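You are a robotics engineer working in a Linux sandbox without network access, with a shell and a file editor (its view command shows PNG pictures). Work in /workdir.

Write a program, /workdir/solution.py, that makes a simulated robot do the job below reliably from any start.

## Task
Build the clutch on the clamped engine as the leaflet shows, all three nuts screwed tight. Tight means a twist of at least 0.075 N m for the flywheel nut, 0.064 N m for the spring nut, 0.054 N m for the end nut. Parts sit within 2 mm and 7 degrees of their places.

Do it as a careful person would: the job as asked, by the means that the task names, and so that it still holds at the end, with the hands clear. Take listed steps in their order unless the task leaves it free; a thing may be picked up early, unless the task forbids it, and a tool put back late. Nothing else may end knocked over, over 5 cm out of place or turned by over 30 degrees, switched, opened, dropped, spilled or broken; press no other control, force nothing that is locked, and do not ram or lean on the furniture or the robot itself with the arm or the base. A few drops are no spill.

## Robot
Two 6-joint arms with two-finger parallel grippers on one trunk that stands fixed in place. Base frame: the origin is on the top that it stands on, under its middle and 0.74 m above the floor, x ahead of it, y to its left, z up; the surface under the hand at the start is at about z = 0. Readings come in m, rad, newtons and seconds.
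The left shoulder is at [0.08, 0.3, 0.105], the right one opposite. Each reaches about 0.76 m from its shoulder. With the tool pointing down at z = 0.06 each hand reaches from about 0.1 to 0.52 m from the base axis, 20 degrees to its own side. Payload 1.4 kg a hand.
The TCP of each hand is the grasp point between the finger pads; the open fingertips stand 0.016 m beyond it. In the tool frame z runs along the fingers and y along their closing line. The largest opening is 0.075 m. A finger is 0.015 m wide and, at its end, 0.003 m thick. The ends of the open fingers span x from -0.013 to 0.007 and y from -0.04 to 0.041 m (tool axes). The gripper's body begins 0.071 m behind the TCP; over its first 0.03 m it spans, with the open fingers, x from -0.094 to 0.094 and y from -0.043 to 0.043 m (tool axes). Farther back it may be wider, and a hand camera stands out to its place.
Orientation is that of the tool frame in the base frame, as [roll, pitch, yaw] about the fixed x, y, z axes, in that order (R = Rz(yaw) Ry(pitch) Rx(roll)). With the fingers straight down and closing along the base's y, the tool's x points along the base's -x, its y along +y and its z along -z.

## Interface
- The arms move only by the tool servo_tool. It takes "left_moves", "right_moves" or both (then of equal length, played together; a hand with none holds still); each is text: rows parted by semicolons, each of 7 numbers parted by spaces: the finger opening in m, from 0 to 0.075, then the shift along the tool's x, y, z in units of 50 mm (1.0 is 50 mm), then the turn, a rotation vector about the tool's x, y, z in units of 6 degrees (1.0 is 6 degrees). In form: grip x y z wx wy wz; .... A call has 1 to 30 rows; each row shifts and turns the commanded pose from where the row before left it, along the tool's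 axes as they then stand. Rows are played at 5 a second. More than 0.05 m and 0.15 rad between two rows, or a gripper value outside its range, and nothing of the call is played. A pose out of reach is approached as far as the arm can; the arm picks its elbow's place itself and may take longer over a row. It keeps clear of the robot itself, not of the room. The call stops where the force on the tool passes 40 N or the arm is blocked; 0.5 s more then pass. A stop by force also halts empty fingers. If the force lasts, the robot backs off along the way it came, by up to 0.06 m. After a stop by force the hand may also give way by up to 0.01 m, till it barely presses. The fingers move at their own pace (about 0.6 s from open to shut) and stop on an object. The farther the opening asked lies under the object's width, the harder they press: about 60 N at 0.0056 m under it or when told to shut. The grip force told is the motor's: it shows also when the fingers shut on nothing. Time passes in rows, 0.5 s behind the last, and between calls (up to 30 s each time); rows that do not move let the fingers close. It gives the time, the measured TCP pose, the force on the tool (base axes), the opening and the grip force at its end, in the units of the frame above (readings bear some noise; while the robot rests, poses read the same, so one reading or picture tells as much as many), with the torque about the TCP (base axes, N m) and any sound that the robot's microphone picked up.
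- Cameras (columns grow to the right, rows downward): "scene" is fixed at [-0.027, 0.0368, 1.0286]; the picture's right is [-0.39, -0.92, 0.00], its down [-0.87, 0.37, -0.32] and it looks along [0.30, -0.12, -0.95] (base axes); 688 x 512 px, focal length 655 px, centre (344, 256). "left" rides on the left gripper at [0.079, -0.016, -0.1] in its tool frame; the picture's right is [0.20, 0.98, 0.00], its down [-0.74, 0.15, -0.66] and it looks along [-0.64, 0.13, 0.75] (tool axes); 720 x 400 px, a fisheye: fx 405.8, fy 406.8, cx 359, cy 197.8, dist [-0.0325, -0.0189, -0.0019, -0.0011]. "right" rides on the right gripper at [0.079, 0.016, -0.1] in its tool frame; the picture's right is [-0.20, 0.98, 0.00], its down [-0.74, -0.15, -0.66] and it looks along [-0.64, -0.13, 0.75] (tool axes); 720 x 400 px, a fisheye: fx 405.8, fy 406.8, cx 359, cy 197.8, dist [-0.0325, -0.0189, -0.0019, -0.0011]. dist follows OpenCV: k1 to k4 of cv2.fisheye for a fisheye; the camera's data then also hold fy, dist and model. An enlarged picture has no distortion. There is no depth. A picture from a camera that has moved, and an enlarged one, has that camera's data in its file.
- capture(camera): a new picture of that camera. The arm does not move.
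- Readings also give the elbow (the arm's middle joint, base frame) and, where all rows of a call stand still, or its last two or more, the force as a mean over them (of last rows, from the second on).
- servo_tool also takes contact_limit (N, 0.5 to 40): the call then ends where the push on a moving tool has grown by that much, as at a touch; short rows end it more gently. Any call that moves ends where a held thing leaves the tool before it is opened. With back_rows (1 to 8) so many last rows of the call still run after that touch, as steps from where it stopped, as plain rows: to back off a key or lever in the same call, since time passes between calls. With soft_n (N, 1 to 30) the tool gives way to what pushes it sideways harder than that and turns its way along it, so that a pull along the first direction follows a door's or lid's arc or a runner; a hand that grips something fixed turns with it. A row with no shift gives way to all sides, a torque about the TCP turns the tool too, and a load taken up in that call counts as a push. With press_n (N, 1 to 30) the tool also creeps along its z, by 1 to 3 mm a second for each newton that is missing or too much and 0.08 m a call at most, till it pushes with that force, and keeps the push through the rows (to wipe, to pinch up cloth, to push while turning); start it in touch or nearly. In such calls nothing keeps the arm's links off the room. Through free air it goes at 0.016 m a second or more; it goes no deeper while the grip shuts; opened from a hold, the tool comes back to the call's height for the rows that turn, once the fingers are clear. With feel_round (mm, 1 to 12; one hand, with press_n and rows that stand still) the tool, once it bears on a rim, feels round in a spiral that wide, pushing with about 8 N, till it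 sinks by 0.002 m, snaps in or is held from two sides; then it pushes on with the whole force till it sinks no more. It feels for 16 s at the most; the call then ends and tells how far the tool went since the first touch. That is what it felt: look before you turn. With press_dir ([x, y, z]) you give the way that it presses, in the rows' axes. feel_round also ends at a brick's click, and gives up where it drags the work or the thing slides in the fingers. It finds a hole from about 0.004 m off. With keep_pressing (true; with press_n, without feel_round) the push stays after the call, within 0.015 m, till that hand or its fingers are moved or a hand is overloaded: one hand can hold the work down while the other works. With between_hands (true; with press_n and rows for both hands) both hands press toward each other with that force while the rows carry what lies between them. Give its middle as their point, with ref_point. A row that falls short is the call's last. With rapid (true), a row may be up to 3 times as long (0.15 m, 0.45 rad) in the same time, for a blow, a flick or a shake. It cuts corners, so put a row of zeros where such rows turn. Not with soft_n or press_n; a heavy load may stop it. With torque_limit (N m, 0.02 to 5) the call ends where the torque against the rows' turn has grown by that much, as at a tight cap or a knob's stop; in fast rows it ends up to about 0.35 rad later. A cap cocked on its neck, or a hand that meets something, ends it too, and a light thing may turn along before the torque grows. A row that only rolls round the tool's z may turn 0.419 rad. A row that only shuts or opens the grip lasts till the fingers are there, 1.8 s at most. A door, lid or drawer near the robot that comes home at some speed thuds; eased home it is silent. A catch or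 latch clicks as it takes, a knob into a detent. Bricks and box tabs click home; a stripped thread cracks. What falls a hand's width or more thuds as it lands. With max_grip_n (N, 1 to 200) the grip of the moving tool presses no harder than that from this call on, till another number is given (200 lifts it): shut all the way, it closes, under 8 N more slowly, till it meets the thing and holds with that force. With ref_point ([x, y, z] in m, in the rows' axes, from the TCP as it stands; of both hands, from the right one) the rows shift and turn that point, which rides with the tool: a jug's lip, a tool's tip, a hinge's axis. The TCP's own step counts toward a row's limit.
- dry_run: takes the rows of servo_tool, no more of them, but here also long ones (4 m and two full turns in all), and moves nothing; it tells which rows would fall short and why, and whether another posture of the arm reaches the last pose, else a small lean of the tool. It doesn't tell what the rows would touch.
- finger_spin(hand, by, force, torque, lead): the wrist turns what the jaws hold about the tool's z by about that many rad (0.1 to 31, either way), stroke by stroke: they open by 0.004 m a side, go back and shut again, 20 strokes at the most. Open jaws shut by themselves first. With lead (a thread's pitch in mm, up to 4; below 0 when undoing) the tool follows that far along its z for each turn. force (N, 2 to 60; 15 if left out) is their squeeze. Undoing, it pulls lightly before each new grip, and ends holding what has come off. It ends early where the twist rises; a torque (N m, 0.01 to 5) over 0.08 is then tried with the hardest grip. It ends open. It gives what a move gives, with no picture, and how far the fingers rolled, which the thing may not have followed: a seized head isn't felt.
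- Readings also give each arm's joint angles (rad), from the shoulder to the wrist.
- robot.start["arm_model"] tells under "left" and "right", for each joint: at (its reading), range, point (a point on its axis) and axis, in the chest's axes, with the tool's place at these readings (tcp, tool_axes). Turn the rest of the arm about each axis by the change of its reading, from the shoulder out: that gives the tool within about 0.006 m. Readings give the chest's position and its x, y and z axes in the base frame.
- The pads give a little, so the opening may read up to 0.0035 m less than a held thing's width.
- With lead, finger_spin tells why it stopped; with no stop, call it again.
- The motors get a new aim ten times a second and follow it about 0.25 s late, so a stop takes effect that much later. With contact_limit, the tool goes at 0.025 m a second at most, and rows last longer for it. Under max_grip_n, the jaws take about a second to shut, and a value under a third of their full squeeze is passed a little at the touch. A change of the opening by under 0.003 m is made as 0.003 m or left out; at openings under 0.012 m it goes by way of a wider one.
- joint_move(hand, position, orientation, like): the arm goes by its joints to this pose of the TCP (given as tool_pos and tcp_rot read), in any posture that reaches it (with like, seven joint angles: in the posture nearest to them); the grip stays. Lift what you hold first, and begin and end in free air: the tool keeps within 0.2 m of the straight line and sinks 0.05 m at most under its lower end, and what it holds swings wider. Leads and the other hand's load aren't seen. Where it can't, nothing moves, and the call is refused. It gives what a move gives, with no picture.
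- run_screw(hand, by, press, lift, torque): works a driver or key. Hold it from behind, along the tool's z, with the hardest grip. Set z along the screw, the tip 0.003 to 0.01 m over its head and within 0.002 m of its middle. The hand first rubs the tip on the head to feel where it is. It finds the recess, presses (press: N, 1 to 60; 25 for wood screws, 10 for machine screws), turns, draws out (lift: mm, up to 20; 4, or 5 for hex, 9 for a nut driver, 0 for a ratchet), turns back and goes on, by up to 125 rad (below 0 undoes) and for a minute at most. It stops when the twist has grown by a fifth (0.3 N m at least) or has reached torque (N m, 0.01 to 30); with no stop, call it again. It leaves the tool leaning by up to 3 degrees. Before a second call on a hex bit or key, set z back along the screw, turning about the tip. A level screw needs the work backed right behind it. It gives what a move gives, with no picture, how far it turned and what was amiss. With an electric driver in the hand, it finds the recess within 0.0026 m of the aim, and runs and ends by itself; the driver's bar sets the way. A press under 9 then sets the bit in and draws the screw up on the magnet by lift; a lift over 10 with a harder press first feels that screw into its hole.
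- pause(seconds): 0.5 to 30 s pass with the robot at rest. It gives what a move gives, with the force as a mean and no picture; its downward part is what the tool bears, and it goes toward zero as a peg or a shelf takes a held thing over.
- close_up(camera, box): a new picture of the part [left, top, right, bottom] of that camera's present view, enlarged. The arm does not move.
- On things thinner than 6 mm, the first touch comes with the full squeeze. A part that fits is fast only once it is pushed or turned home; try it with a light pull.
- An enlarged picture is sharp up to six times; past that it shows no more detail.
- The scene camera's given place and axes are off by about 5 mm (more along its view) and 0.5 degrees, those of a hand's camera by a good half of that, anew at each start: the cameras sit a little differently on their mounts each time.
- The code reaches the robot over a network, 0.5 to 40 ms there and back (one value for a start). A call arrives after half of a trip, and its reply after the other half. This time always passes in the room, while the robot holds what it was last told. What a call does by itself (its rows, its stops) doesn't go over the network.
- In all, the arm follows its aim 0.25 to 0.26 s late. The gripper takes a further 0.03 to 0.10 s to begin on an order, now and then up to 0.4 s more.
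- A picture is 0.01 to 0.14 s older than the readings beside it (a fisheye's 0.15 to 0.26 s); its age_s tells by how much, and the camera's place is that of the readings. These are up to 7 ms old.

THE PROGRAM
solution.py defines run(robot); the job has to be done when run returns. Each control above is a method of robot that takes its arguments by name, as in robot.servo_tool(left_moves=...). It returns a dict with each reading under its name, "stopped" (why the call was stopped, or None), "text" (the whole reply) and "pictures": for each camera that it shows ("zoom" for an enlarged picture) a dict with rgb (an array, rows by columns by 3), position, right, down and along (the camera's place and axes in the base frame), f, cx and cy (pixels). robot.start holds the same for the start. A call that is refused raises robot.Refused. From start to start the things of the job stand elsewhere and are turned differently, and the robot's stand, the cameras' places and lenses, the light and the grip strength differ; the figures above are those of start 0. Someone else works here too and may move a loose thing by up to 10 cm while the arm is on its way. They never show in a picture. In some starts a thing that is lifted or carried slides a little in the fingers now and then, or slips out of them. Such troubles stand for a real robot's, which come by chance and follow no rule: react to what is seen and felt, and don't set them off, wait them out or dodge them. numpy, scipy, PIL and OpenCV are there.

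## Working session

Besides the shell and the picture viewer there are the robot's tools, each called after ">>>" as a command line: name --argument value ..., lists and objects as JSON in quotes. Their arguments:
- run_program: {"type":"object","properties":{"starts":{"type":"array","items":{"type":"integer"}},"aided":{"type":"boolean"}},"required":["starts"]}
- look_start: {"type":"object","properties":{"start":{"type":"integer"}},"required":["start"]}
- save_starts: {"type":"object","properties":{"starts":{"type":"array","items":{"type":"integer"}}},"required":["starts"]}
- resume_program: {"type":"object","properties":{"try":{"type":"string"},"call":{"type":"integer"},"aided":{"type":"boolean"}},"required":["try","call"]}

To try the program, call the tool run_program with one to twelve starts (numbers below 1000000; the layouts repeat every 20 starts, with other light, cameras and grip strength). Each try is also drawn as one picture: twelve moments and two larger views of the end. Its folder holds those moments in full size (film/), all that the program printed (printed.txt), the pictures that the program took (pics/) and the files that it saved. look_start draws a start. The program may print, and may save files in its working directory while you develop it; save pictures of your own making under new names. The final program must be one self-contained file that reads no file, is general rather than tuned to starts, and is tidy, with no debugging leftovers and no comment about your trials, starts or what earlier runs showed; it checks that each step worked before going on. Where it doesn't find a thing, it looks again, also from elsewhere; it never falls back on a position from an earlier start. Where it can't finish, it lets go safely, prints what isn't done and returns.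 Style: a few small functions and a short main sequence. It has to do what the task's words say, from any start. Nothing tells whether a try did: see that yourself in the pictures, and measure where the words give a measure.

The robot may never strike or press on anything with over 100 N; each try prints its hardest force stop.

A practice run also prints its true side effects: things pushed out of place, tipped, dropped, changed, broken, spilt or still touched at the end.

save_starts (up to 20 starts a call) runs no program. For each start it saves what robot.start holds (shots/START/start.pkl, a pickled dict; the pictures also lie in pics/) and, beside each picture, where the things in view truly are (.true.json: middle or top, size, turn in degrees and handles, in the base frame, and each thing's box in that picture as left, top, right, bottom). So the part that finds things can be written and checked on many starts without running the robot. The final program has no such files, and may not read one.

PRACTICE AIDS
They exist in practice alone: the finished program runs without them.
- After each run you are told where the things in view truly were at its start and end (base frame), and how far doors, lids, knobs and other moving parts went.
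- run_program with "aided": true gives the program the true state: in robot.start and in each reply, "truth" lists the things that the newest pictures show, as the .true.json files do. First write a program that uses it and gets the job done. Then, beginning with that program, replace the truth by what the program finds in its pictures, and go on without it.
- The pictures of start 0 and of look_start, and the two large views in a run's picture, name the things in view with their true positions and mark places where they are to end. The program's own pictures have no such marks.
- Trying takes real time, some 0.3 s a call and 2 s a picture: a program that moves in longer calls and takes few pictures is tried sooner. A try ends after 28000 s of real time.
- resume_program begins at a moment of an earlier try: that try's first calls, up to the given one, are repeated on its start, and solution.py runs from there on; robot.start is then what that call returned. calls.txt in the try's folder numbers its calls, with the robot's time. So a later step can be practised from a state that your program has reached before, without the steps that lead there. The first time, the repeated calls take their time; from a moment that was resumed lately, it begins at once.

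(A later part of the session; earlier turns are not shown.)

```bash
cd /workdir; cat src/geo.py src/view.py src/kin.py
```

```text
from collections import namedtuple
from functools import cached_property, lru_cache
from itertools import combinations

import cv2
import numpy as np
from scipy.spatial.transform import Rotation

MM = 1e-3
DEG = np.pi / 180
EX, EY, EZ = np.eye(3)


# ---------------------------------------------------------------- rigid motions

def turn(vector):
    return cv2.Rodrigues(np.asarray(vector, float))[0]


def turn_vector(R):
    return Rotation.from_matrix(R).as_rotvec()


def pose(position=(0, 0, 0), R=None):
    T = np.eye(4)
    T[:3, 3] = position
    if R is not None:
        T[:3, :3] = R
    return T


def inverse(T):
    return pose(-T[:3, :3].T @ T[:3, 3], T[:3, :3].T)


def apply(T, points):
    return np.asarray(points, float) @ T[:3, :3].T + T[:3, 3]


def twist(v):
    """The small motion with shift v[:3] and rotation vector v[3:]."""
    return pose(v[:3], turn(v[3:]))


def untwist(T):
    return np.r_[T[:3, 3], turn_vector(T[:3, :3])]


def cross(a, b):
    return a[..., [1, 2, 0]] * b[..., [2, 0, 1]] - a[..., [2, 0, 1]] * b[..., [1, 2, 0]]


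def unit(v):
    v = np.asarray(v, float)
    return v / np.maximum(np.linalg.norm(v, axis=-1, keepdims=True), 1e-12)


def orthonormal(M):
    U, _, V = np.linalg.svd(np.asarray(M, float))
    return U @ V


def turn_onto(a, b):
    """The shortest rotation that takes direction a to direction b."""
    axis = np.cross(a, b)
    return turn(unit(axis) * np.arctan2(np.linalg.norm(axis), np.dot(a, b)))


def wrap(angle, period=2 * np.pi):
    return (angle + period / 2) % period - period / 2


def heading(T):
    return np.arctan2(T[1, 0], T[0, 0])


def angle_between(a, b):
    return np.arctan2(np.linalg.norm(np.cross(a, b)), np.dot(a, b))


def upright(position, yaw=0.0):
    return pose(position, turn(EZ * yaw))


def turn_level(T, point):
    """The motion about an upright axis that moves the point sideways as T does."""
    R = turn(EZ * heading(T))
    return pose((apply(T, point) - R @ point) * [1, 1, 0], R)


# ---------------------------------------------------------------- pictures and edge fitting

class View:
    """A picture with its lens; `pose` places the camera in the room."""

    def __init__(self, picture):
        self.rgb = picture['rgb']
        axes = np.array([picture['right'], picture['down'], picture['along']], float)
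        self.pose = pose(picture['position'], orthonormal(axes.T))
        self.focal = np.array([picture['f'], picture.get('fy', picture['f'])])
        self.centre = np.array([picture['cx'], picture['cy']])
        self.dist = picture['dist'] if picture.get('model') == 'fisheye' else None
        self.size = np.array(self.rgb.shape[1::-1])
        self.covers, self.ground = [], None

    def _bend(self, angle):
        return 1 + np.polyval(np.r_[self.dist[::-1], 0], angle ** 2)

    def pixels(self, X):
        """Pixels of points given in the camera's frame."""
        if self.dist is None:
            return X[..., :2] / np.maximum(X[..., 2:], 1e-3) * self.focal + self.centre
        angle = np.minimum(np.arctan2(np.linalg.norm(X[..., :2], axis=-1, keepdims=True), X[..., 2:]), 1.4)
        return unit(X[..., :2]) * angle * self._bend(angle) * self.focal + self.centre

    def project(self, points):
        return self.pixels(apply(inverse(self.pose), points))

    def rays(self, pixels):
        m = (np.asarray(pixels, float) - self.centre) / self.focal
        if self.dist is None:
            local = unit(np.concatenate([m, np.ones_like(m[..., :1])], -1))
        else:
            bent = angle = np.linalg.norm(m, axis=-1, keepdims=True)
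            for _ in range(6):
                angle = bent / self._bend(angle)
            local = np.concatenate([unit(m) * np.sin(angle), np.cos(angle)], -1)
        return local @ self.pose[:3, :3].T

    def at_height(self, pixels, z):
        rays = self.rays(pixels)
        return self.pose[:3, 3] + rays * (z - self.pose[2, 3]) / np.minimum(rays[..., 2:], -1e-3)

    def shows(self, pixels, margin=2):
        return np.all((pixels >= margin) & (pixels < self.size - 1 - margin), -1)

    def sees(self, points, covers=()):
        """Which points are in the picture and not behind a cover; covers are (shape, pose) pairs."""
        seen = self.shows(self.project(points))
        for cover, T in [*self.covers, *covers]:
            seen[seen] = ~cover.hides(apply(inverse(T), points[seen]), apply(inverse(T), self.pose[:3, 3]))
        return seen

    def scale(self, point):
        """Pixels to the metre at a point."""
        return self.focal[0] / np.linalg.norm(point - self.pose[:3, 3])

    @lru_cache(maxsize=6)
    def tones(self):
        """Log colours, in which an edge is as strong in shadow as in light."""
        return np.log(cv2.GaussianBlur(self.rgb.astype(np.float32), (0, 0), 0.8) + 25)

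    @cached_property
    def colours(self):
        """At a quarter of the size: the log ratios of red and of blue to green, and the lightness against the median."""
        small = cv2.resize(self.rgb, None, fx=0.25, fy=0.25, interpolation=cv2.INTER_AREA)
        red, green, blue = np.moveaxis(np.log(small.astype(np.float32) + 25), -1, 0)
        light = (red + green + blue) / 3
        return np.dstack([red - green, blue - green, light - np.median(light)])

    def read(self, small, points):
        """The values of a quarter-size picture where the points are seen."""
        return sample(small, (self.project(points) - 1.5) / 4)

    def directions(self, corner, size, stride, tint):
        """For each of twelve directions, how clearly a shrunk piece of the picture shows an edge that faces that way."""
        move = np.float32(np.c_[np.eye(2), -corner])
        piece = cv2.warpAffine(self.tones(), move, tuple(size * stride), flags=cv2.INTER_NEAREST, borderValue=[np.nan] * 3)
        small = cv2.transform(cv2.GaussianBlur(cv2.resize(piece, tuple(size), interpolation=cv2.INTER_AREA), (5, 5), 0.7), tint.T)
        gx, gy = (np.nan_to_num(cv2.Sobel(small, cv2.CV_32F, *d) / 4) for d in ((1, 0), (0, 1)))
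        xx, xy, yy = (gx * gx).sum(2), (gx * gy).sum(2), (gy * gy).sum(2)
        a = (np.arange(12, dtype=np.float32) * np.pi / 12)[:, None, None]
        across = xx * np.cos(a) ** 2 + xy * np.sin(2 * a) + yy * np.sin(a) ** 2
        return np.maximum(across - 3 * (xx + yy - across), 0) / (xx + yy + 0.012)


def sample(image, pixels):
    flat = np.asarray(pixels, np.float32).reshape(-1, 2)
    grid = np.resize(flat, (len(flat) // 256 + 1, 256, 2))
    values = cv2.remap(image, grid, None, cv2.INTER_LINEAR, borderMode=cv2.BORDER_REPLICATE)
    return values.reshape((-1,) + image.shape[2:])[:len(flat)].reshape(np.shape(pixels)[:-1] + image.shape[2:])


class Shape:
    """The edges and the solid body of a rigid thing, built from sizes in millimetres."""

    def __init__(self, spacing=1.0):
        self.spacing = spacing
        self.lines, self.walls, self.wires, self.solids = [], [], [], []
        self.tint, self.roughness = np.eye(3), 0.06

    def _count(self, length):
        return max(3, int(length / self.spacing))

    def line(self, a, b, frame=np.eye(4)):
        a, b = np.array(a, float), np.array(b, float)
        n = self._count(np.linalg.norm(b - a))
        points = a + (np.arange(n)[:, None] + 0.5) / n * (b - a)
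        self.lines.append((apply(frame, points * MM), np.tile(frame[:3, :3] @ unit(b - a), (n, 1))))

    def rim(self, radius, z, frame=np.eye(4)):
        n = max(12, self._count(2 * np.pi * radius))
        a = (np.arange(n) + 0.5) * 2 * np.pi / n
        points = np.c_[radius * np.cos(a), radius * np.sin(a), np.full(n, z)]
        tangents = np.c_[-np.sin(a), np.cos(a), np.zeros(n)]
        self.lines.append((apply(frame, points * MM), tangents @ frame[:3, :3].T))

    def polygon(self, corners, z, frame=np.eye(4), trim=0.0):
        for a, b in zip(corners, np.roll(corners, -1, 0)):
            cut = unit(np.subtract(b, a)) * trim
            self.line([*(a + cut), z], [*(b - cut), z], frame)

    def wall(self, r0, z0, r1, z1, frame=np.eye(4)):
        """The outline of a cylinder or cone, which depends on the eye."""
        n = self._count(abs(z1 - z0))
        s = (np.arange(n) + 0.5) / n
        self.walls.append((frame, (r0 + s * (r1 - r0)) * MM, (z0 + s * (z1 - z0)) * MM, (r1 - r0) / (z1 - z0)))

    def hoop(self, radius, z, wire):
        """A ring of round wire; of a shape with hoops, only the outline against the background counts."""
        self.rim(radius, z)
        self.wires.append((*self.lines.pop(), wire * MM))

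    def round_solid(self, r0, z0, r1, z1, bore=0.0, frame=np.eye(4)):
        def inside(points):
            x, y, z = np.moveaxis(apply(inverse(frame), points), -1, 0) / MM
            r = np.hypot(x, y)
            return (z > z0 + 0.1) & (z < z1 - 0.1) & (r < r0 + (r1 - r0) * (z - z0) / (z1 - z0) - 0.1) & (r >= bore)
        self.solids.append(inside)

    def box_solid(self, low, high):
        low, high = (np.array(low) + 0.1) * MM, (np.array(high) - 0.1) * MM
        self.solids.append(lambda points: np.all((points > low) & (points < high), -1))

    def drum(self, r0, z0, r1, z1, bore=0.0, frame=np.eye(4), rims=(True, True)):
        for shown, radius, z in zip(rims, (r0, r1), (z0, z1)):
            if shown:
                self.rim(radius, z, frame)
        self.wall(r0, z0, r1, z1, frame)
        self.round_solid(r0, z0, r1, z1, bore, frame)

    def middle(self):
        return self.edges(EX)[0].mean(0)

    def edges(self, eye):
        """Edge points and their directions for an eye, all in the thing's own frame."""
        found = list(self.lines)
        for frame, r, z, slope in self.walls:
            e = apply(inverse(frame), eye)
            spread = np.arccos(np.clip((r[0] + slope * (e[2] - z[0])) / max(np.hypot(*e[:2]), 1e-6), -1, 1))
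            for a in np.arctan2(e[1], e[0]) + np.array([-spread, spread]):
                along = frame[:3, :3] @ unit([slope * np.cos(a), slope * np.sin(a), 1])
                found.append((apply(frame, np.c_[r * np.cos(a), r * np.sin(a), z]), np.tile(along, (len(r), 1))))
        for points, tangents, wire in self.wires:
            found += [(points + side * wire * unit(np.cross(tangents, eye - points)), tangents) for side in (-1, 1)]
        return np.concatenate([f[0] for f in found]), np.concatenate([f[1] for f in found])

    def hides(self, points, eye):
        steps = np.r_[0.4, 0.8, np.arange(1.5, 20, 1.2), np.arange(20, 110, 3.0)] * MM
        steps = np.r_[steps, -steps] if self.wires else steps
        along = points[:, None] + unit(eye - points)[:, None] * steps[:, None]
        hidden = np.zeros(len(points), bool)
        for inside in self.solids:
            hidden |= inside(along).any(1)
        return hidden


def visible_edges(view, shape, T, covers=(), most=1000):
    """The edges of a shape at pose T that the view shows, and their share of those that face it."""
    eye = apply(inverse(T), view.pose[:3, 3])
    points, tangents = shape.edges(eye)
    keep = np.linspace(0, len(points) - 1, min(most, len(points))).astype(int)
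    facing = keep[~shape.hides(points[keep], eye)]
    keep = facing[view.sees(apply(T, points[facing]), covers)]
    return points[keep], tangents[keep], len(keep) / max(len(facing), 1)


def edge_normals(view, T, points, tangents):
    pixels = view.project(apply(T, points))
    along = unit(view.project(apply(T, points + tangents * 1e-5)) - pixels)
    return pixels, along[:, ::-1] * [1, -1]


def edge_peaks(view, pixels, normals, reach, tint=np.eye(3), most=3):
    """Offsets along the normals, and strengths, of the strongest colour steps within reach."""
    offsets = np.arange(-reach - 2, reach + 3)
    line = pixels[:, None] + normals[:, None] * offsets[:, None]
    aside = (normals[:, ::-1] * [-1, 1])[:, None]
    profile = sum(sample(view.tones(), line + aside * s) for s in (-2, -1, 0, 1, 2)) @ tint / 5
    step = np.linalg.norm(profile[:, 2:] - profile[:, :-2], axis=-1)
    before, here, after = step[:, :-2], step[:, 1:-1], step[:, 2:]
    peak = np.where((here > before) & (here >= after), here, 0)
    exact = offsets[2:-2] + (before - after) / np.minimum(2 * (before - 2 * here + after), -1e-6)
    best = np.argsort(-peak, 1)[:, :most]
    strength = np.take_along_axis(peak, best, 1)
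    return np.where(strength > 0, np.take_along_axis(exact, best, 1), 0), np.clip((strength - 0.04) / 0.25, 0, 1)


def best_shifts(view, shape, guesses, reach, covers=(), grain=None):
    """For each guess: a score, and the picture shift up to `reach` metres that lays its edges best on the picture's."""
    scale = view.scale(guesses[0][:3, 3])
    stride = max(1, round((grain or max(reach / 14, 0.2 * MM)) * scale))
    edges = [visible_edges(view, shape, T, covers, most=130) for T in guesses]
    seen = np.concatenate([view.project(apply(T, points)) for T, (points, _, _) in zip(guesses, edges)])
    r, found = min(int(reach * scale / stride) + 1, 40), [(0.0, np.zeros(2))] * len(guesses)
    if len(seen):
        corner = seen.min(0).astype(int) - (r + 4) * stride
        maps = view.directions(corner, (seen.max(0) - corner).astype(int) // stride + r + 6, stride, shape.tint)
    for i, (T, (points, tangents, share)) in enumerate(zip(guesses, edges)):
        if len(points) >= 12:
            pixels, normals = edge_normals(view, T, points, tangents)
            kinds = np.round(np.arctan2(normals[:, 1], normals[:, 0]) / np.pi * len(maps)).astype(int) % len(maps)
            cells = np.round((pixels - corner + 0.5) / stride - 0.5).astype(int) - r
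            score = sum(maps[k, y:y + 2 * r + 1, x:x + 2 * r + 1] for k, (x, y) in zip(kinds, cells)) / len(points)
            shift = np.array(np.unravel_index(score.argmax(), score.shape))[::-1] - r
            found[i] = score.max() * min(1, share / 0.7), shift * stride
    return found


def fit_pose(view, shape, guess, doubt, search=0.0, covers=(), pivot=np.eye(4)):
    """Refine the pose of a shape on its edges in a picture, after a search as far as `search` round the guess.

    `doubt` holds the standard errors of the guess, as shifts and turns of the pivot frame.
    Returns the pose and the share of the visible edges that the picture confirms.
    """
    def placed(s):
        return guess @ pivot @ twist(s * doubt) @ inverse(pivot)

    def slopes(points):
        pixels = view.project(apply(placed(state), points))
        return np.stack([(view.project(apply(placed(state + 1e-3 * d), points)) - pixels) / 1e-3 for d in np.eye(6)], -1)

    state = np.zeros(6)
    if search:
        J = slopes(shape.middle()[None])[0]
        state = J.T @ np.linalg.solve(J @ J.T + np.eye(2), best_shifts(view, shape, [guess], search, covers)[0][1])
    scale = view.scale(guess[:3, 3])
    fine = max(0.7, shape.roughness * MM * scale)
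    first = min(max(0.7 * MM, search / 8) * scale + 3, 14)
    for width in (max(int(w), round(4 * fine)) for w in (first, first / 1.5, first / 2.5, 0)):
        points, tangents, share = visible_edges(view, shape, placed(state), covers, most=600)
        if len(points) < 12:
            return guess, 0.0
        pixels, normals = edge_normals(view, placed(state), points, tangents)
        offsets, strength = edge_peaks(view, pixels, normals, width, shape.tint)
        J = np.einsum('ni,nij->nj', normals, slopes(points))
        change = np.zeros(6)
        for sigma in np.geomspace(width / 1.7, max(fine, width / 5), 8):
            weight = strength * np.exp(-0.5 * ((offsets - (J @ change)[:, None]) / sigma) ** 2)
            weight /= (weight.sum(1, keepdims=True) + 0.15) * (2 * sigma) ** 2
            change = np.linalg.solve((J.T * weight.sum(1)) @ J + np.eye(6), J.T @ (weight * offsets).sum(1) - state)
        state = state + change
    close = np.abs(offsets - (J @ change)[:, None]) < 1.85 * fine
    return placed(state), np.minimum((strength * close).max(1) * 3, 1).mean() * min(1, share / 0.3)


# ---------------------------------------------------------------- the arm's geometry

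JOINTS = [0, 1, 3, 4, 5, 6]
DOWN = np.diag([-1.0, 1.0, -1.0])
FINGERTIP = 16 * MM
FINGER_BACK = ([-70, -46, -40, -34, 9, 16], [-94, -94, -65, -55, -13, -6])
FINGER_THICKNESS = ([-70, -55, -13, 16], [23, 23, 7, 3])


class Chain:
    """The six joints of one arm."""

    def __init__(self, model, chest):
        self.rest = np.array(model['at'])[JOINTS]
        self.limits = np.array(model['range'])[JOINTS]
        self.points = np.array(model['point'])[JOINTS] + chest
        self.axes = unit(np.array(model['axis'])[JOINTS])
        self.tool = pose(np.add(model['tcp'], chest), orthonormal(np.array(model['tool_axes']).T))
        self.cross = np.array([np.cross(np.eye(3), axis) for axis in self.axes])

    def links(self, q):
        """How each link has moved from the rest posture."""
        angle = (np.asarray(q) - self.rest)[..., None, None]
        R = np.eye(3) + np.sin(angle) * self.cross + (1 - np.cos(angle)) * (self.cross @ self.cross)
        T = np.zeros(R.shape[:-2] + (4, 4))
        T[..., :3, :3] = R
        T[..., :3, 3] = self.points - (R @ self.points[..., None])[..., 0]
        T[..., 3, 3] = 1
        for i in range(1, 6):
            T[..., i, :, :] = T[..., i - 1, :, :] @ T[..., i, :, :]
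        return T

    def forward(self, q):
        return self.links(q)[..., 5, :, :] @ self.tool

    def joints(self, q):
        """Places and directions of the joint axes, and the tool's pose."""
        L = self.links(q)
        places = (L[..., :3, :3] @ self.points[..., None])[..., 0] + L[..., :3, 3]
        return places, (L[..., :3, :3] @ self.axes[..., None])[..., 0], L[..., 5, :, :] @ self.tool

    def solve(self, T, seed=None):
        """Joint angles for a tool pose, which may lie outside the limits; None if out of reach."""
        if seed is None:
            out = T[:3, 3] - 0.15 * T[:3, 2] - self.points[0]
            base, side = np.arctan2(out[1], out[0]), self.axes[0, 2]
            roll = side * wrap(base - np.arctan2(-T[1, 0] + T[0, 1] * -1, T[1, 1] - T[0, 0]))
            seed = np.r_[side * base, self.rest[1:5], np.clip(roll, -2.5, 2.5)]
        q = np.array(seed, float)
        for _ in range(30):
            places, axes, at = self.joints(q)
            error = np.r_[T[:3, 3] - at[:3, 3], 0.2 * cv2.Rodrigues(T[:3, :3] @ at[:3, :3].T)[0][:, 0]]
            if np.linalg.norm(error) < 1e-5:
                return q
            J = np.r_[cross(axes, at[:3, 3] - places).T, 0.2 * axes.T]
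            step = np.linalg.solve(J.T @ J + 1e-5 * np.eye(6), J.T @ error)
            q += step * min(1, 0.5 / np.abs(step).max())
        return None

    def slack(self, q):
        """How far a posture is from the nearest joint limit or from a stretched elbow."""
        if q is None:
            return -1.0
        return min((q - self.limits[:, 0]).min(), (self.limits[:, 1] - q).min(), q[2] - 0.35)

    def loads(self, q):
        """Gravity's torque on each joint, from rough link masses."""
        places, axes, T = self.joints(q)
        centres = [(places[1] + places[2]) / 2, (places[2] + places[3]) / 2, places[4], apply(T, [-0.044, 0, -0.1])]
        torque = np.zeros(6)
        for centre, mass, link in zip(centres, (1.5, 1.0, 0.7, 1.0), (1, 2, 3, 5)):
            torque[:link + 1] += (cross(centre - places, -9.81 * mass * EZ) * axes).sum(1)[:link + 1]
        return torque

    def balls(self, q, hand):
        """Centres and radii of balls that cover the arm and the given balls of its hand."""
        places, axes, T = self.joints(np.atleast_2d(q))
        elbow, wrist = places[:, 2], places[:, 3]
        arm = [elbow, elbow + 0.035 * unit(elbow - wrist), (elbow + wrist) / 2, wrist, places[:, 4] - 0.025 * axes[:, 4] * self.axes[0, 2]]
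        centres = np.einsum('nij,kj->nki', T[:, :3, :3], hand[:, :3]) + T[:, None, :3, 3]
        return np.concatenate([np.stack(arm, 1), centres], 1), np.r_[0.06, 0.055, 0.04, 0.04, 0.045, hand[:, 3]]


@lru_cache(maxsize=32)
def hand_balls(opening):
    """Rows of x, y, z and radius, in the tool's frame, that cover the fingers, gripper and camera."""
    balls = [(86, 17, -109, 19), (50, 10, -114, 10), (15, 5, -119, 10), (-44, 0, -105, 32), (-44, 0, -140, 32),
             (-44, 0, -175, 32), (-83, 0, -100, 18)]
    balls += [(x, y, -74, 14) for x in (-82, -56, -30, -4) for y in (-32, -11, 11, 32)]
    for z in (14.5, 11, 7, 2, -4, -11, -19, -28, -38, -50, -62):
        back, radius = np.interp(z, *FINGER_BACK), np.interp(z, *FINGER_THICKNESS) / 2
        for x in np.linspace(back + radius, 7 - radius, int((7 - back) / (2 * radius + 1.5)) + 1):
            balls += [(x, side * (opening / MM / 2 + radius), z, radius) for side in (-1, 1)]
    return np.array(balls) * MM


def block(T, low, high):
    """An obstacle: the box from low to high, in millimetres, in frame T."""
    low, high = np.array(low) * MM, np.array(high) * MM
    return 'block', inverse(T @ pose((low + high) / 2)), (high - low) / 2


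def column(T, radius, z0, z1):
    """An obstacle: a cylinder about the z axis of frame T, in millimetres."""
    return 'column', inverse(T @ pose(EZ * (z0 + z1) / 2 * MM)), np.array([radius, (z1 - z0) / 2]) * MM


def clearance(obstacles, centres, radii):
    """The smallest gap between the balls (last axis but one of centres) and the obstacles."""
    gap = np.full(centres.shape[:-1], np.inf)
    for kind, into, half in obstacles:
        local = np.abs(apply(into, centres))
        if kind == 'column':
            local = np.stack([np.hypot(local[..., 0], local[..., 1]), local[..., 2]], -1)
        beyond = local - half
        gap = np.minimum(gap, np.linalg.norm(np.maximum(beyond, 0), axis=-1) + np.minimum(beyond.max(-1), 0))
    return (gap - radii).min(-1)


def leaning_hand(position, yaw, lean=0.0):
    """A hand pose with the camera looking along yaw and the fingers leaning that way from straight down."""
    return pose(position, turn(EZ * yaw) @ turn(-EY * lean) @ DOWN)
```

```bash
cd /workdir; cat src/shapes.py src/arm.py
```

```text
# ---------------------------------------------------------------- the things of the job (sizes in millimetres)

NOSE, TIP, PIN_CIRCLE = 83.3, 144.9, 10.45
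CYLINDER = pose(EZ * 37.3 * MM, turn(EY * np.pi / 2))


def rectangle(x0, x1, y0, y1):
    return np.array([[x0, y0], [x1, y0], [x1, y1], [x0, y1]], float)


@lru_cache
def engine_shape(covered=NOSE):
    """The engine about its shaft, with the cylinder toward x; parts hide the shaft up to `covered`."""
    s = Shape(2.0)
    s.polygon(rectangle(-39.6, 61.5, -57.6, 57.6), 8, trim=6)
    s.box_solid([-40, -58, 0], [62, 58, 8])
    for side in (-1, 1):
        for x in (-29.5, 52.5):
            s.rim(3.56, 8, pose([x * MM, side * 48 * MM, 0]))
        post = rectangle(-15.8, -2.2, side * 15.1, side * 29.5)
        s.polygon(post, 58, trim=1)
        for x, y in post:
            s.line([x, y, 11], [x, y, 57])
        s.box_solid([*post.min(0), 8], [*post.max(0), 58])
    s.drum(14.5, 19, 14.5, 55.8, rims=(False, True))
    s.round_solid(14, 0, 17, 41, frame=CYLINDER)
    s.round_solid(23.8, 40.8, 23.8, 72, frame=CYLINDER)
    s.rim(23.8, 72, CYLINDER)
    s.rim(23.8, 40.8, CYLINDER)
    s.box_solid([8, -16, 59], [28, 16, 74])
    s.spacing = 1.0
    s.drum(12, 55.8, 10.4, NOSE, rims=(False, True))
    s.rim(8.35, NOSE)
    if covered < TIP - 4:
        s.drum(2.5, max(covered + 1, 94), 2.5, TIP - 1.5, rims=(False, False))
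    s.rim(1.66, TIP)
    return s


def finger_shape(opening):
    """The outlines of the wide open fingers, as their camera sees them."""
    s = Shape()
    outlines = [(0.6, (6.5, 2.7, 13), (6.6, 6.92, -11)), (1.2, (6.6, 8.18, -15), (6.9, 20.4, -45)),
                (0.6, (3, 0.28, 16), (-5, 0.47, 16)), (1.2, (-9.6, -0.15, 10), (-32.9, 1.0, -16)),
                (0.15, (5.15, 1.0, 16.15), (5.15, 2.4, 16.15))]
    for s.spacing, *ends in outlines:
        for side in (-1, 1):
            s.line(*[(x, side * (y + opening / MM / 2), z) for x, y, z in ends])
    return s


class Fingers:
    """The body of the gripper at some opening, as a cover that hides edges."""

    def __init__(self, opening):
        self.half = opening / MM / 2 + 0.4

    def hides(self, points, eye):
        along = (points[:, None] + (eye - points)[:, None] * np.linspace(0.003, 0.9, 110)[:, None] ** 1.5) / MM
        x, y, z = along[..., 0], np.abs(along[..., 1]) - self.half, along[..., 2]
        finger = (z < 17) & (y > -0.4) & (y < np.interp(z, *FINGER_THICKNESS) + 1) & (x > np.interp(z, *FINGER_BACK) - 1)
        return ((x < 8.5) & (finger | (z < -56) & (y < 25))).any(1)


def hexagon(radius):
    return radius * np.c_[np.cos(np.arange(6) * np.pi / 3), np.sin(np.arange(6) * np.pi / 3)]


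def add_hex(s, radius, z0, z1):
    corners = hexagon(radius)
    for z in (z0, z1):
        s.polygon(corners, z, trim=0.4)
    for x, y in corners:
        s.line([x, y, z0 + 0.3], [x, y, z1 - 0.3])
    s.round_solid(0.87 * radius, z0, 0.87 * radius, z1)


def ring_shape(radius, height, bore, foot_radius=None, hole=None):
    s = Shape(0.5)
    s.drum(foot_radius or radius, 0, radius, height, bore)
    s.rim(bore, height)
    s.spacing = 0.2
    for side in (-1, 1) if hole else ():
        s.rim(hole, height, pose(EX * side * PIN_CIRCLE * MM))
    return s


def collet_shape():
    s = Shape(0.4)
    s.drum(7, 0, 7, 2)
    s.drum(5.5, 2, 4.9, 8.2, 3.65, rims=(False, True))
    s.rim(3.65, 8.2)
    return s


def flywheel_shape():
    s = ring_shape(17.4, 8, 3.8)
    s.spacing = 0.2
    for side in (-1, 1):
        s.drum(1.1, 8.5, 1.1, 15.5, frame=pose(EX * side * PIN_CIRCLE * MM), rims=(False, False))
    return s


def flywheel_nut_shape():
    s = Shape(0.5)
    add_hex(s, 6.93, 0, 6.5)
    s.drum(5.97, 6.5, 5.97, 17.0, rims=(False, True))
    s.rim(2.8, 17.5)
    s.rim(2.8, 0)
    s.roughness = 0.12
    return s


def spring_shape():
    s = Shape(0.5)
    s.hoop(7.8, 1.1, 1.15)
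    s.hoop(7.8, 9.45, 1.15)
    s.wall(8.9, 2, 8.9, 8.6)
    s.round_solid(8.7, 1, 8.7, 9.6, 7.1)
    s.tint, s.roughness = np.array([[0.4, 0.4], [-0.4, 0], [0, -0.4]]), 0.16
    return s


def bell_shape():
    s = Shape(0.8)
    s.drum(16, 0, 16, 8.95)
    s.round_solid(16, 8.95, 12.57, 12.05)
    s.drum(12.57, 12.05, 12.57, 26.55)
    s.drum(12.57, 26.55, 11.2, 28.05, rims=(False, True))
    s.spacing = 0.4
    add_hex(s, 6.8, 28.05, 42)
    s.rim(2.72, 42)
    return s


def pinion_shape(teeth, radius, root, flank):
    s = Shape(0.3)
    s.polygon(hexagon(7.18), 7.1, trim=0.4)
    s.round_solid(root, 0, root, 7.1, 6.2)
    s.spacing = 0.7
    for tooth in np.arange(teeth) + 1 / 3:
        for side in (-1, 1):
            a, b = (tooth + side * np.array([flank, 0.13])) * 2 * np.pi / teeth
            s.line([root * np.cos(a), root * np.sin(a), 7.1], [radius * np.cos(b), radius * np.sin(b), 7.1])
    return s


def tray_shape():
    s = Shape(3.0)
    for z in (0, 9):
        s.polygon(rectangle(-78, 78, -55, 55), z, trim=6)
    s.box_solid([-78, -55, 0], [78, 55, 9])
    return s


class Part:
    """A clutch part. Its frame lies in the middle of its foot, with x through a pin, a hole or a hex corner.

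    `body` lists the radii and tops of drums that hold it; `colour` is as View.colours gives it. It is gripped
    on the diameter `girth`, with the fingertips `tips` over its foot. On the shaft its foot meets another
    part's edge at the height `meets` and ends up at `seat`. It looks the same after a turn by `period`.
    """

    def __init__(self, name, shape, body, colour, girth, tips, seat, meets=0, period=0, outline=None):
        self.name, self.shape, self.outline, self.body = name, shape, outline or shape, body
        self.colour, self.period = np.array(colour), period * DEG
        self.radius, self.height = body[0][0] * MM, body[-1][1] * MM
        self.girth, self.tips, self.seat, self.meets = np.array([girth, tips, seat, meets]) * MM

    def middle(self, T):
        return apply(T, EZ * self.height / 2)

    def resting(self, R):
        """The pose with orientation R in which the part touches the plane z = 0, with its middle over the origin."""
        low = min(z * R[2, 2] - radius * np.hypot(*R[2, :2]) for radius, top in self.body for z in (0, top)) * MM
        return pose([*(-R[:2, 2] * self.height / 2), -low], R)

    def obstacles(self, T):
        return [column(T, radius, 0, top) for radius, top in self.body]

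    def balls(self, T):
        """Rows of x, y, z and radius that cover the part's rims."""
        rims = [(self.body[0][0], 1.5), *((radius, top - 1.5) for radius, top in self.body)]
        points = [[(radius - 1.5) * np.cos(a), (radius - 1.5) * np.sin(a), z] for radius, z in rims for a in np.arange(12) * np.pi / 6]
        return np.c_[apply(T, np.array(points) * MM), np.full(len(points), 1.5 * MM)]


COLLET = Part('brass collet', collet_shape(), [(7, 2), (5.5, 8.2)], (0.1, -0.4, 0), 14, -1, 83.8)
FLYWHEEL = Part('blue flywheel', flywheel_shape(), [(17.5, 8), (11.6, 16)], (-0.82, 0.33, 0.1), 35, 2, 85.9, period=180)
FLYWHEEL_NUT = Part('flywheel nut', flywheel_nut_shape(), [(7, 6.5), (6, 17.5)], (0.01, -0.02, -0.25), 12, 10, 94, period=60)
PLATE = Part('pressure plate', ring_shape(13.6, 2.6, 7.3, hole=1.84), [(13.6, 2.8)], (0, 0, 0.5), 27, -1, 94, 102, 180)
SHOE = Part('yellow clutch shoe', ring_shape(13.65, 4.6, 7.3, hole=1.77), [(13.7, 4.8)], (0.14, -1.05, 0.3), 27, 0, 97, 102, 180)
SPRING = Part('clutch spring', spring_shape(), [(9, 11)], (0.7, -0.08, -0.2), 18, 2, 102, 112)
SPRING_NUT = Part('spring nut', ring_shape(9.56, 7.85, 3.35, 9.72), [(9.8, 8)], (0.23, -0.93, 0), 19.5, 1, 113)
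BELL = Part('two-speed clutch bell', bell_shape(), [(16, 12), (12.6, 28), (6.8, 42)], (-0.04, -0.04, -0.45), 32, 2, 95.6, period=60)
LARGE_PINION = Part('large pinion', pinion_shape(24, 12.67, 10.6, 0.44), [(12.7, 7)], (0, 0, -0.45), 25, 1.5, 123.6, 138, 60,
                    ring_shape(12.3, 7.1, 6.6))
SMALL_PINION = Part('small pinion', pinion_shape(18, 10.38, 8.46, 0.38), [(10.4, 7)], (0, 0, 0.45), 21, 1.5, 130.6, 138, 60,
                    ring_shape(10, 7.1, 6.6))
END_NUT = Part('end nut', ring_shape(7.04, 9.8, 3.3, 7.28), [(7.4, 10)], (-1, 0.06, 0.1), 14.5, 2, 138.8)
PARTS = [COLLET, FLYWHEEL, FLYWHEEL_NUT, PLATE, SHOE, SPRING, SPRING_NUT, BELL, LARGE_PINION, SMALL_PINION, END_NUT]
KEYS = {PLATE: FLYWHEEL, SHOE: FLYWHEEL, LARGE_PINION: BELL, SMALL_PINION: BELL}
TIGHT = {FLYWHEEL_NUT: 0.075, SPRING_NUT: 0.064, END_NUT: 0.054}
PITCH, THREAD = 0.8 * MM, 4.8 * MM
FRICTION = 0.29  # the twist at which the pads slip, for each newton of grip and metre of girth


# ---------------------------------------------------------------- moving and looking

class Trouble(Exception):
    """A step did not work."""


class Arm:
    """An arm whose poses are given in the room: it learns how its readings differ from the truth."""

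    # joint offsets, joint give per N m, shift and turn of the foot, shift and turn of the tool
    USUAL = np.r_[np.zeros(6), 7e-4, 5e-4, 8e-3, 8e-3, 0, 0, 2 * MM, -0.35 * DEG, -0.6 * DEG, np.zeros(7)]
    SPREAD = np.r_[np.array([0.7, 0.7, 1, 3, 1.5, 2.5]) * DEG, 7e-4, 1e-3, 3e-3, 6e-3, 30 * MM, 30 * MM, 4 * MM,
                   0.35 * DEG, 0.35 * DEG, 4 * DEG, [1.5 * MM] * 3, [0.3 * DEG] * 3]

    def __init__(self, robot, side):
        self.robot, self.side = robot, side
        self.chain = Chain(robot.start['arm_model'][side], np.array(robot.start['chest position']))
        self.errors, self.covariance = self.USUAL.copy(), np.diag(self.SPREAD ** 2)
        self.stand, self.correction = np.eye(4), np.eye(4)
        self.take(robot.start)
        self.mount = inverse(self.reading) @ View(robot.start['pictures'][side]).pose
        self.lens = View(robot.start['pictures'][side])
        self.command, self.opening = self.reading, 0.075
        self.part, self.held = None, np.eye(4)

    def take(self, reply):
        angles = Rotation.from_euler('xyz', reply[self.side + '_tcp_rot'])
        self.reading = pose(reply[self.side + '_tool_pos'], angles.as_matrix())
        joints = np.array(reply[self.side + '_joint angles'])[JOINTS]
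        solved = self.chain.solve(self.reading, joints)
        self.q = joints if solved is None else solved
        self.width = reply[self.side + '_grip_width']
        self.force = np.array(reply.get(self.side + '_mean force', reply[self.side + '_wrist_force']))
        self.reply = reply
        return reply

    def _parts(self, q, errors):
        give = np.r_[0, errors[6:10], 0] * self.chain.loads(q)
        return self.stand @ twist(errors[10:16]), errors[:6] + give, twist(errors[16:])

    def modelled(self, q, errors=None):
        foot, bend, tool = self._parts(q, self.errors if errors is None else errors)
        return foot @ self.chain.forward(q + bend) @ tool

    @property
    def base(self):
        """The robot's base frame in the room."""
        foot = self._parts(self.q, self.errors)[0]
        return pose(self.modelled(self.chain.rest)[:3, 3] - apply(foot, self.chain.tool[:3, 3])) @ foot

    @property
    def pose(self):
        return self.correction @ self.modelled(self.q)

    def posture(self, T, seed=None):
        """The joint readings at which the hand truly has pose T, or None."""
        foot, _, tool = self._parts(self.q, self.errors)
        q = self.chain.solve(inverse(self.correction @ foot) @ T @ inverse(tool), seed)
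        return None if q is None else q - self._parts(q, self.errors)[1]

    def _slopes(self):
        back = inverse(self.modelled(self.q))
        return np.array([untwist(back @ self.modelled(self.q, self.errors + s)) / s.sum() for s in np.diag(self.SPREAD * 1e-3)]).T

    def learn(self, seen):
        """Update the error model with a hand pose that was measured against the engine."""
        J, noise = self._slopes(), np.diag(np.r_[[0.8 * MM] * 3, [0.25 * DEG] * 3] ** 2)
        gain = self.covariance @ J.T @ np.linalg.inv(J @ self.covariance @ J.T + noise)
        self.errors = self.errors + gain @ untwist(inverse(self.modelled(self.q)) @ seen)
        self.covariance = self.covariance - gain @ J @ self.covariance

    def doubt(self):
        """Standard errors of the hand's pose, in its own axes."""
        J = self._slopes()
        return np.sqrt(np.diag(J @ self.covariance @ J.T) + np.r_[[1.2 * MM] * 3, [0.35 * DEG] * 3] ** 2)

    def rows(self, commands, opening):
        """The argument that takes the commanded pose through these poses."""
        steps = [untwist(inverse(A) @ B) / np.r_[[0.05] * 3, [6 * DEG] * 3] for A, B in zip([self.command, *commands], commands)]
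        return {self.side + '_moves': '; '.join(' '.join(f'{x:.6f}' for x in (opening, *step)) for step in steps)}

    def may_go(self, above, T, opening):
        """Whether the robot, which keeps off its own shoulder, would take the hand from `above` to T with room to spare."""
        inward = (apply(self.base, self.chain.points[0]) - T[:3, 3]) * [1, 1, 0]
        if np.linalg.norm(inward) > 0.25:
            return True
        first, last = (self.posture(pose(5 * MM * unit(inward)) @ H) for H in (above, T))
        if first is None or last is None:
            return False
        commands = self.chain.forward(np.r_[np.linspace(self.q, first, 12), [last]])
        text = self.robot.dry_run(**self.rows(commands, opening))['text']
        return '12 (row' not in text and '13 (row' not in text

    def play(self, commands, **options):
        """Send commanded poses as rows; returns why the arm stopped, or None."""
        for first in range(0, len(commands), 30):
            reply = self.take(self.robot.servo_tool(**self.rows(commands[first:first + 30], self.opening), **options))
            self.command = commands[:first + 30][-1]
            if self.part and self.width < 3 * MM:
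                lost, self.part, self.command = self.part, None, self.reading
                raise Trouble(f'the {lost.name} is no longer in the fingers')
            if reply['stopped'] or 'out of reach' in reply['text']:
                note('  STOP', reply['stopped'], said(reply))  #dbg
                self.command = self.reading
                return reply['stopped'] or 'out of reach'
        return None

    def nudge(self, T):
        """Move the hand a little, to pose T, with a fading wiggle that frees the joints of their friction."""
        goal = self.posture(T, self.q)
        if self.chain.slack(goal) < -0.02:
            raise Trouble('a pose is out of reach')
        if np.abs(goal - self.q).max() > 0.04:
            self.shift(self.chain.forward(goal), step=4 * MM)
        wiggle = np.array([1, 1, -1, 1.5, 1.5, 1.5]) * 0.005
        self.play([self.chain.forward(goal + wiggle * (-0.7) ** k) for k in range(4)] + [self.chain.forward(goal)])
        self.command = self.reading

    def shift(self, command, step=15 * MM, swing=0.1, rest=0, **options):
        """Move the commanded pose along a straight line."""
        change = untwist(inverse(self.command) @ command)
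        n = int(max(np.linalg.norm(change[:3]) / step, np.linalg.norm(change[3:]) / swing)) + 1
        return self.play([self.command @ twist(change * (i + 1) / n) for i in range(n)] + [command] * rest, **options)

    def glide(self, T, **options):
        """Move the hand along a straight line to pose T in the room."""
        q = self.posture(T, self.q)
        if self.chain.slack(q) < -0.02:
            raise Trouble('a pose is out of reach')
        return self.shift(self.chain.forward(q), **options)

    def settle(self, T, tolerance=0.6 * MM, tries=4):
        """Nudge the hand until it rests at pose T."""
        for _ in range(tries):
            self.nudge(T)
            error = self.pose[:3, 3] - T[:3, 3]
            if np.linalg.norm(error * [1, 1, 0.6]) < tolerance:
                break

    def grip(self, opening, **options):
        self.opening = float(np.clip(opening, 0, 0.075))
        self.play([self.command] * 3, **options)

    def gaps(self, postures, obstacles, opening=None):
        """The arm's clearance from the obstacles and from itself in each posture; as it is, or empty at an opening."""
        postures = np.atleast_2d(postures)
        foot, bend, _ = self._parts(postures[len(postures) // 2], self.errors)
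        hand = hand_balls(max(self.opening, self.width) if opening is None else opening)
        if self.part and opening is None:
            hand = np.r_[hand, self.part.balls(self.held)]
        centres, radii = self.chain.balls(postures + bend, hand)
        places = self.chain.joints(postures + bend)[0]
        own = places[:, 1, None] + (places[:, 2] - places[:, 1])[:, None] * np.linspace(0, 0.8, 8)[:, None]
        own = np.concatenate([own, places[:, :1], places[:, :1] - 0.03 * EZ], 1)
        apart = np.linalg.norm(centres[:, 5:, None] - own[:, None], axis=-1).min(2) - radii[5:] - 0.042
        return np.minimum(clearance(obstacles, apply(self.correction @ foot, centres), radii), apart.min(1))

    def route(self, goal, obstacles, margin):
        """Postures that lead clear of everything from here to the goal, or None."""
        start = self.q
        low, high = self.chain.limits.T + [[0.04, 0.04, 0.35, 0.04, 0.04, 0.04], [-0.04] * 6]
        ends = self.chain.forward(np.array([start, goal]))[:, :3, 3]
        end_gaps = self.gaps([start, goal], obstacles) - 1 * MM

        def clear(*stops):
            path = np.concatenate([np.linspace(a, b, int(np.abs(b - a).sum() / 0.04) + 2) for a, b in zip(stops, stops[1:])])
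            away = np.linalg.norm(self.chain.forward(path)[:, None, :3, 3] - ends, axis=-1)
            need = np.minimum(margin, (end_gaps + 0.15 * np.maximum(away - 0.03, 0)).min(1))
            return all(np.all(self.gaps(path[k::4], obstacles) >= need[k::4]) for k in (0, 2, 1, 3) if k < len(path))

        def raised(q, height):
            top = self.chain.solve(pose(EZ * min(height, 0.03)) @ self.chain.forward(q), q)
            top = q if self.chain.slack(top) < 0.02 else top
            return [top, np.clip(top + np.array([0, -1, -3, 1.5, 0, 0]) * max(height - 0.03, 0), low, high)]

        def shortened(stops):
            for i in range(len(stops)):
                for j in range(len(stops) - 1, i + 1, -1):
                    if clear(stops[i], stops[j]):
                        del stops[i + 1:j]
                        break
            return stops

        if clear(start, goal):
            return [start, goal]
        trees = [[[q]] for q in (start, goal)]
        chance = np.random.default_rng(0)
        for trial in range(600):
            mine, other = trees[trial % 2], trees[1 - trial % 2]
            if trial < 8:
                branch = mine[0] + raised(mine[0][0], (0.03, 0.07, 0.12, 0.17)[trial // 2])
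            else:
                aim = np.clip(chance.normal(start + chance.random() * (goal - start) + [0, -0.2, -0.4, 0, 0, 0], 0.5), low, high)
                near = min(mine, key=lambda way: np.abs(way[-1] - aim).sum())
                branch = near + [near[-1] + (aim - near[-1]) * chance.choice([0.15, 0.4, 1])]
            if not clear(*branch[0 if trial < 8 else -2:]):
                continue
            mine.append(branch)
            for way in sorted(other, key=lambda way: np.abs(way[-1] - branch[-1]).sum())[:3]:
                if clear(branch[-1], way[-1]):
                    return shortened((branch + way[::-1])[::-1 if trial % 2 else 1])
        return None

    def travel(self, T, obstacles, margin=15 * MM):
        """Take the hand to pose T round the obstacles."""
        for _ in range(3):
            goal = self.posture(T)
            stops = self.route(goal, obstacles, margin) if self.chain.slack(goal) >= 0 else None
            if stops is None:
                raise Trouble('there is no free way to a pose')
            stops[0] = self.chain.solve(self.command, self.q)
            path = [q for a, b in zip(stops, stops[1:]) if np.abs(b - a).max() > 1e-4
                    for q in np.linspace(a, b, int(np.abs(b - a) @ [1.5, 1.3, 1.3, 1, 1, 0.9] / 0.125) + 2)[1:]]
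            if self.play(list(self.chain.forward(np.array(path + [goal])))) is None:
                self.command = self.command @ twist(0.3 * untwist(inverse(self.command) @ self.reading))
                return
        raise Trouble('the arm was stopped on its way')

    def picture(self, box=None):
        """A picture by the hand's camera, or an enlarged part of it."""
        if box is None:
            view = View(self.robot.capture(camera=self.side)['pictures'][self.side])
        else:
            view = View(self.robot.close_up(camera=self.side, box=[int(x) for x in box])['pictures']['zoom'])
        view.pose = self.pose @ self.mount
        view.covers = [(Fingers(self.width), self.pose)]
        return view

    def look(self, points, margin):
        """An enlarged picture of the points and a margin round them."""
        self.lens.pose = self.pose @ self.mount
        points = np.atleast_2d(points)
        pixels = self.lens.project(points)
        half = np.clip(np.ptp(pixels, axis=0).max() / 2 + margin * self.lens.scale(points.mean(0)), 60, self.lens.size[1] / 2)
        middle = np.clip((pixels.min(0) + pixels.max(0)) / 2, half, self.lens.size - half)
        return self.picture(np.r_[middle - half, middle + half])

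    def find_mount(self):
        """Measure where the camera sits on the hand by the outlines of the open fingers."""
        view = self.look(apply(self.pose, [[0, 0.045, 0.02], [0, -0.045, 0.02], [0, 0.05, -0.04], [0, -0.05, -0.04]]), 0.01)
        view.pose, view.covers = self.mount, []
        doubt = np.r_[2.5 * MM, 2.5 * MM, 4 * MM, [0.25 * DEG] * 3]
        U, _ = fit_pose(view, finger_shape(self.width), np.eye(4), doubt, 7 * MM, pivot=self.mount)
        U, quality = fit_pose(view, finger_shape(self.width), U, doubt, pivot=inverse(U) @ self.mount)
        note('mount', quality, untwist(inverse(self.mount) @ U @ self.mount) / U6)  #dbg
        if quality > 0.7:
            self.mount = inverse(U) @ self.mount
        return quality > 0.7
```

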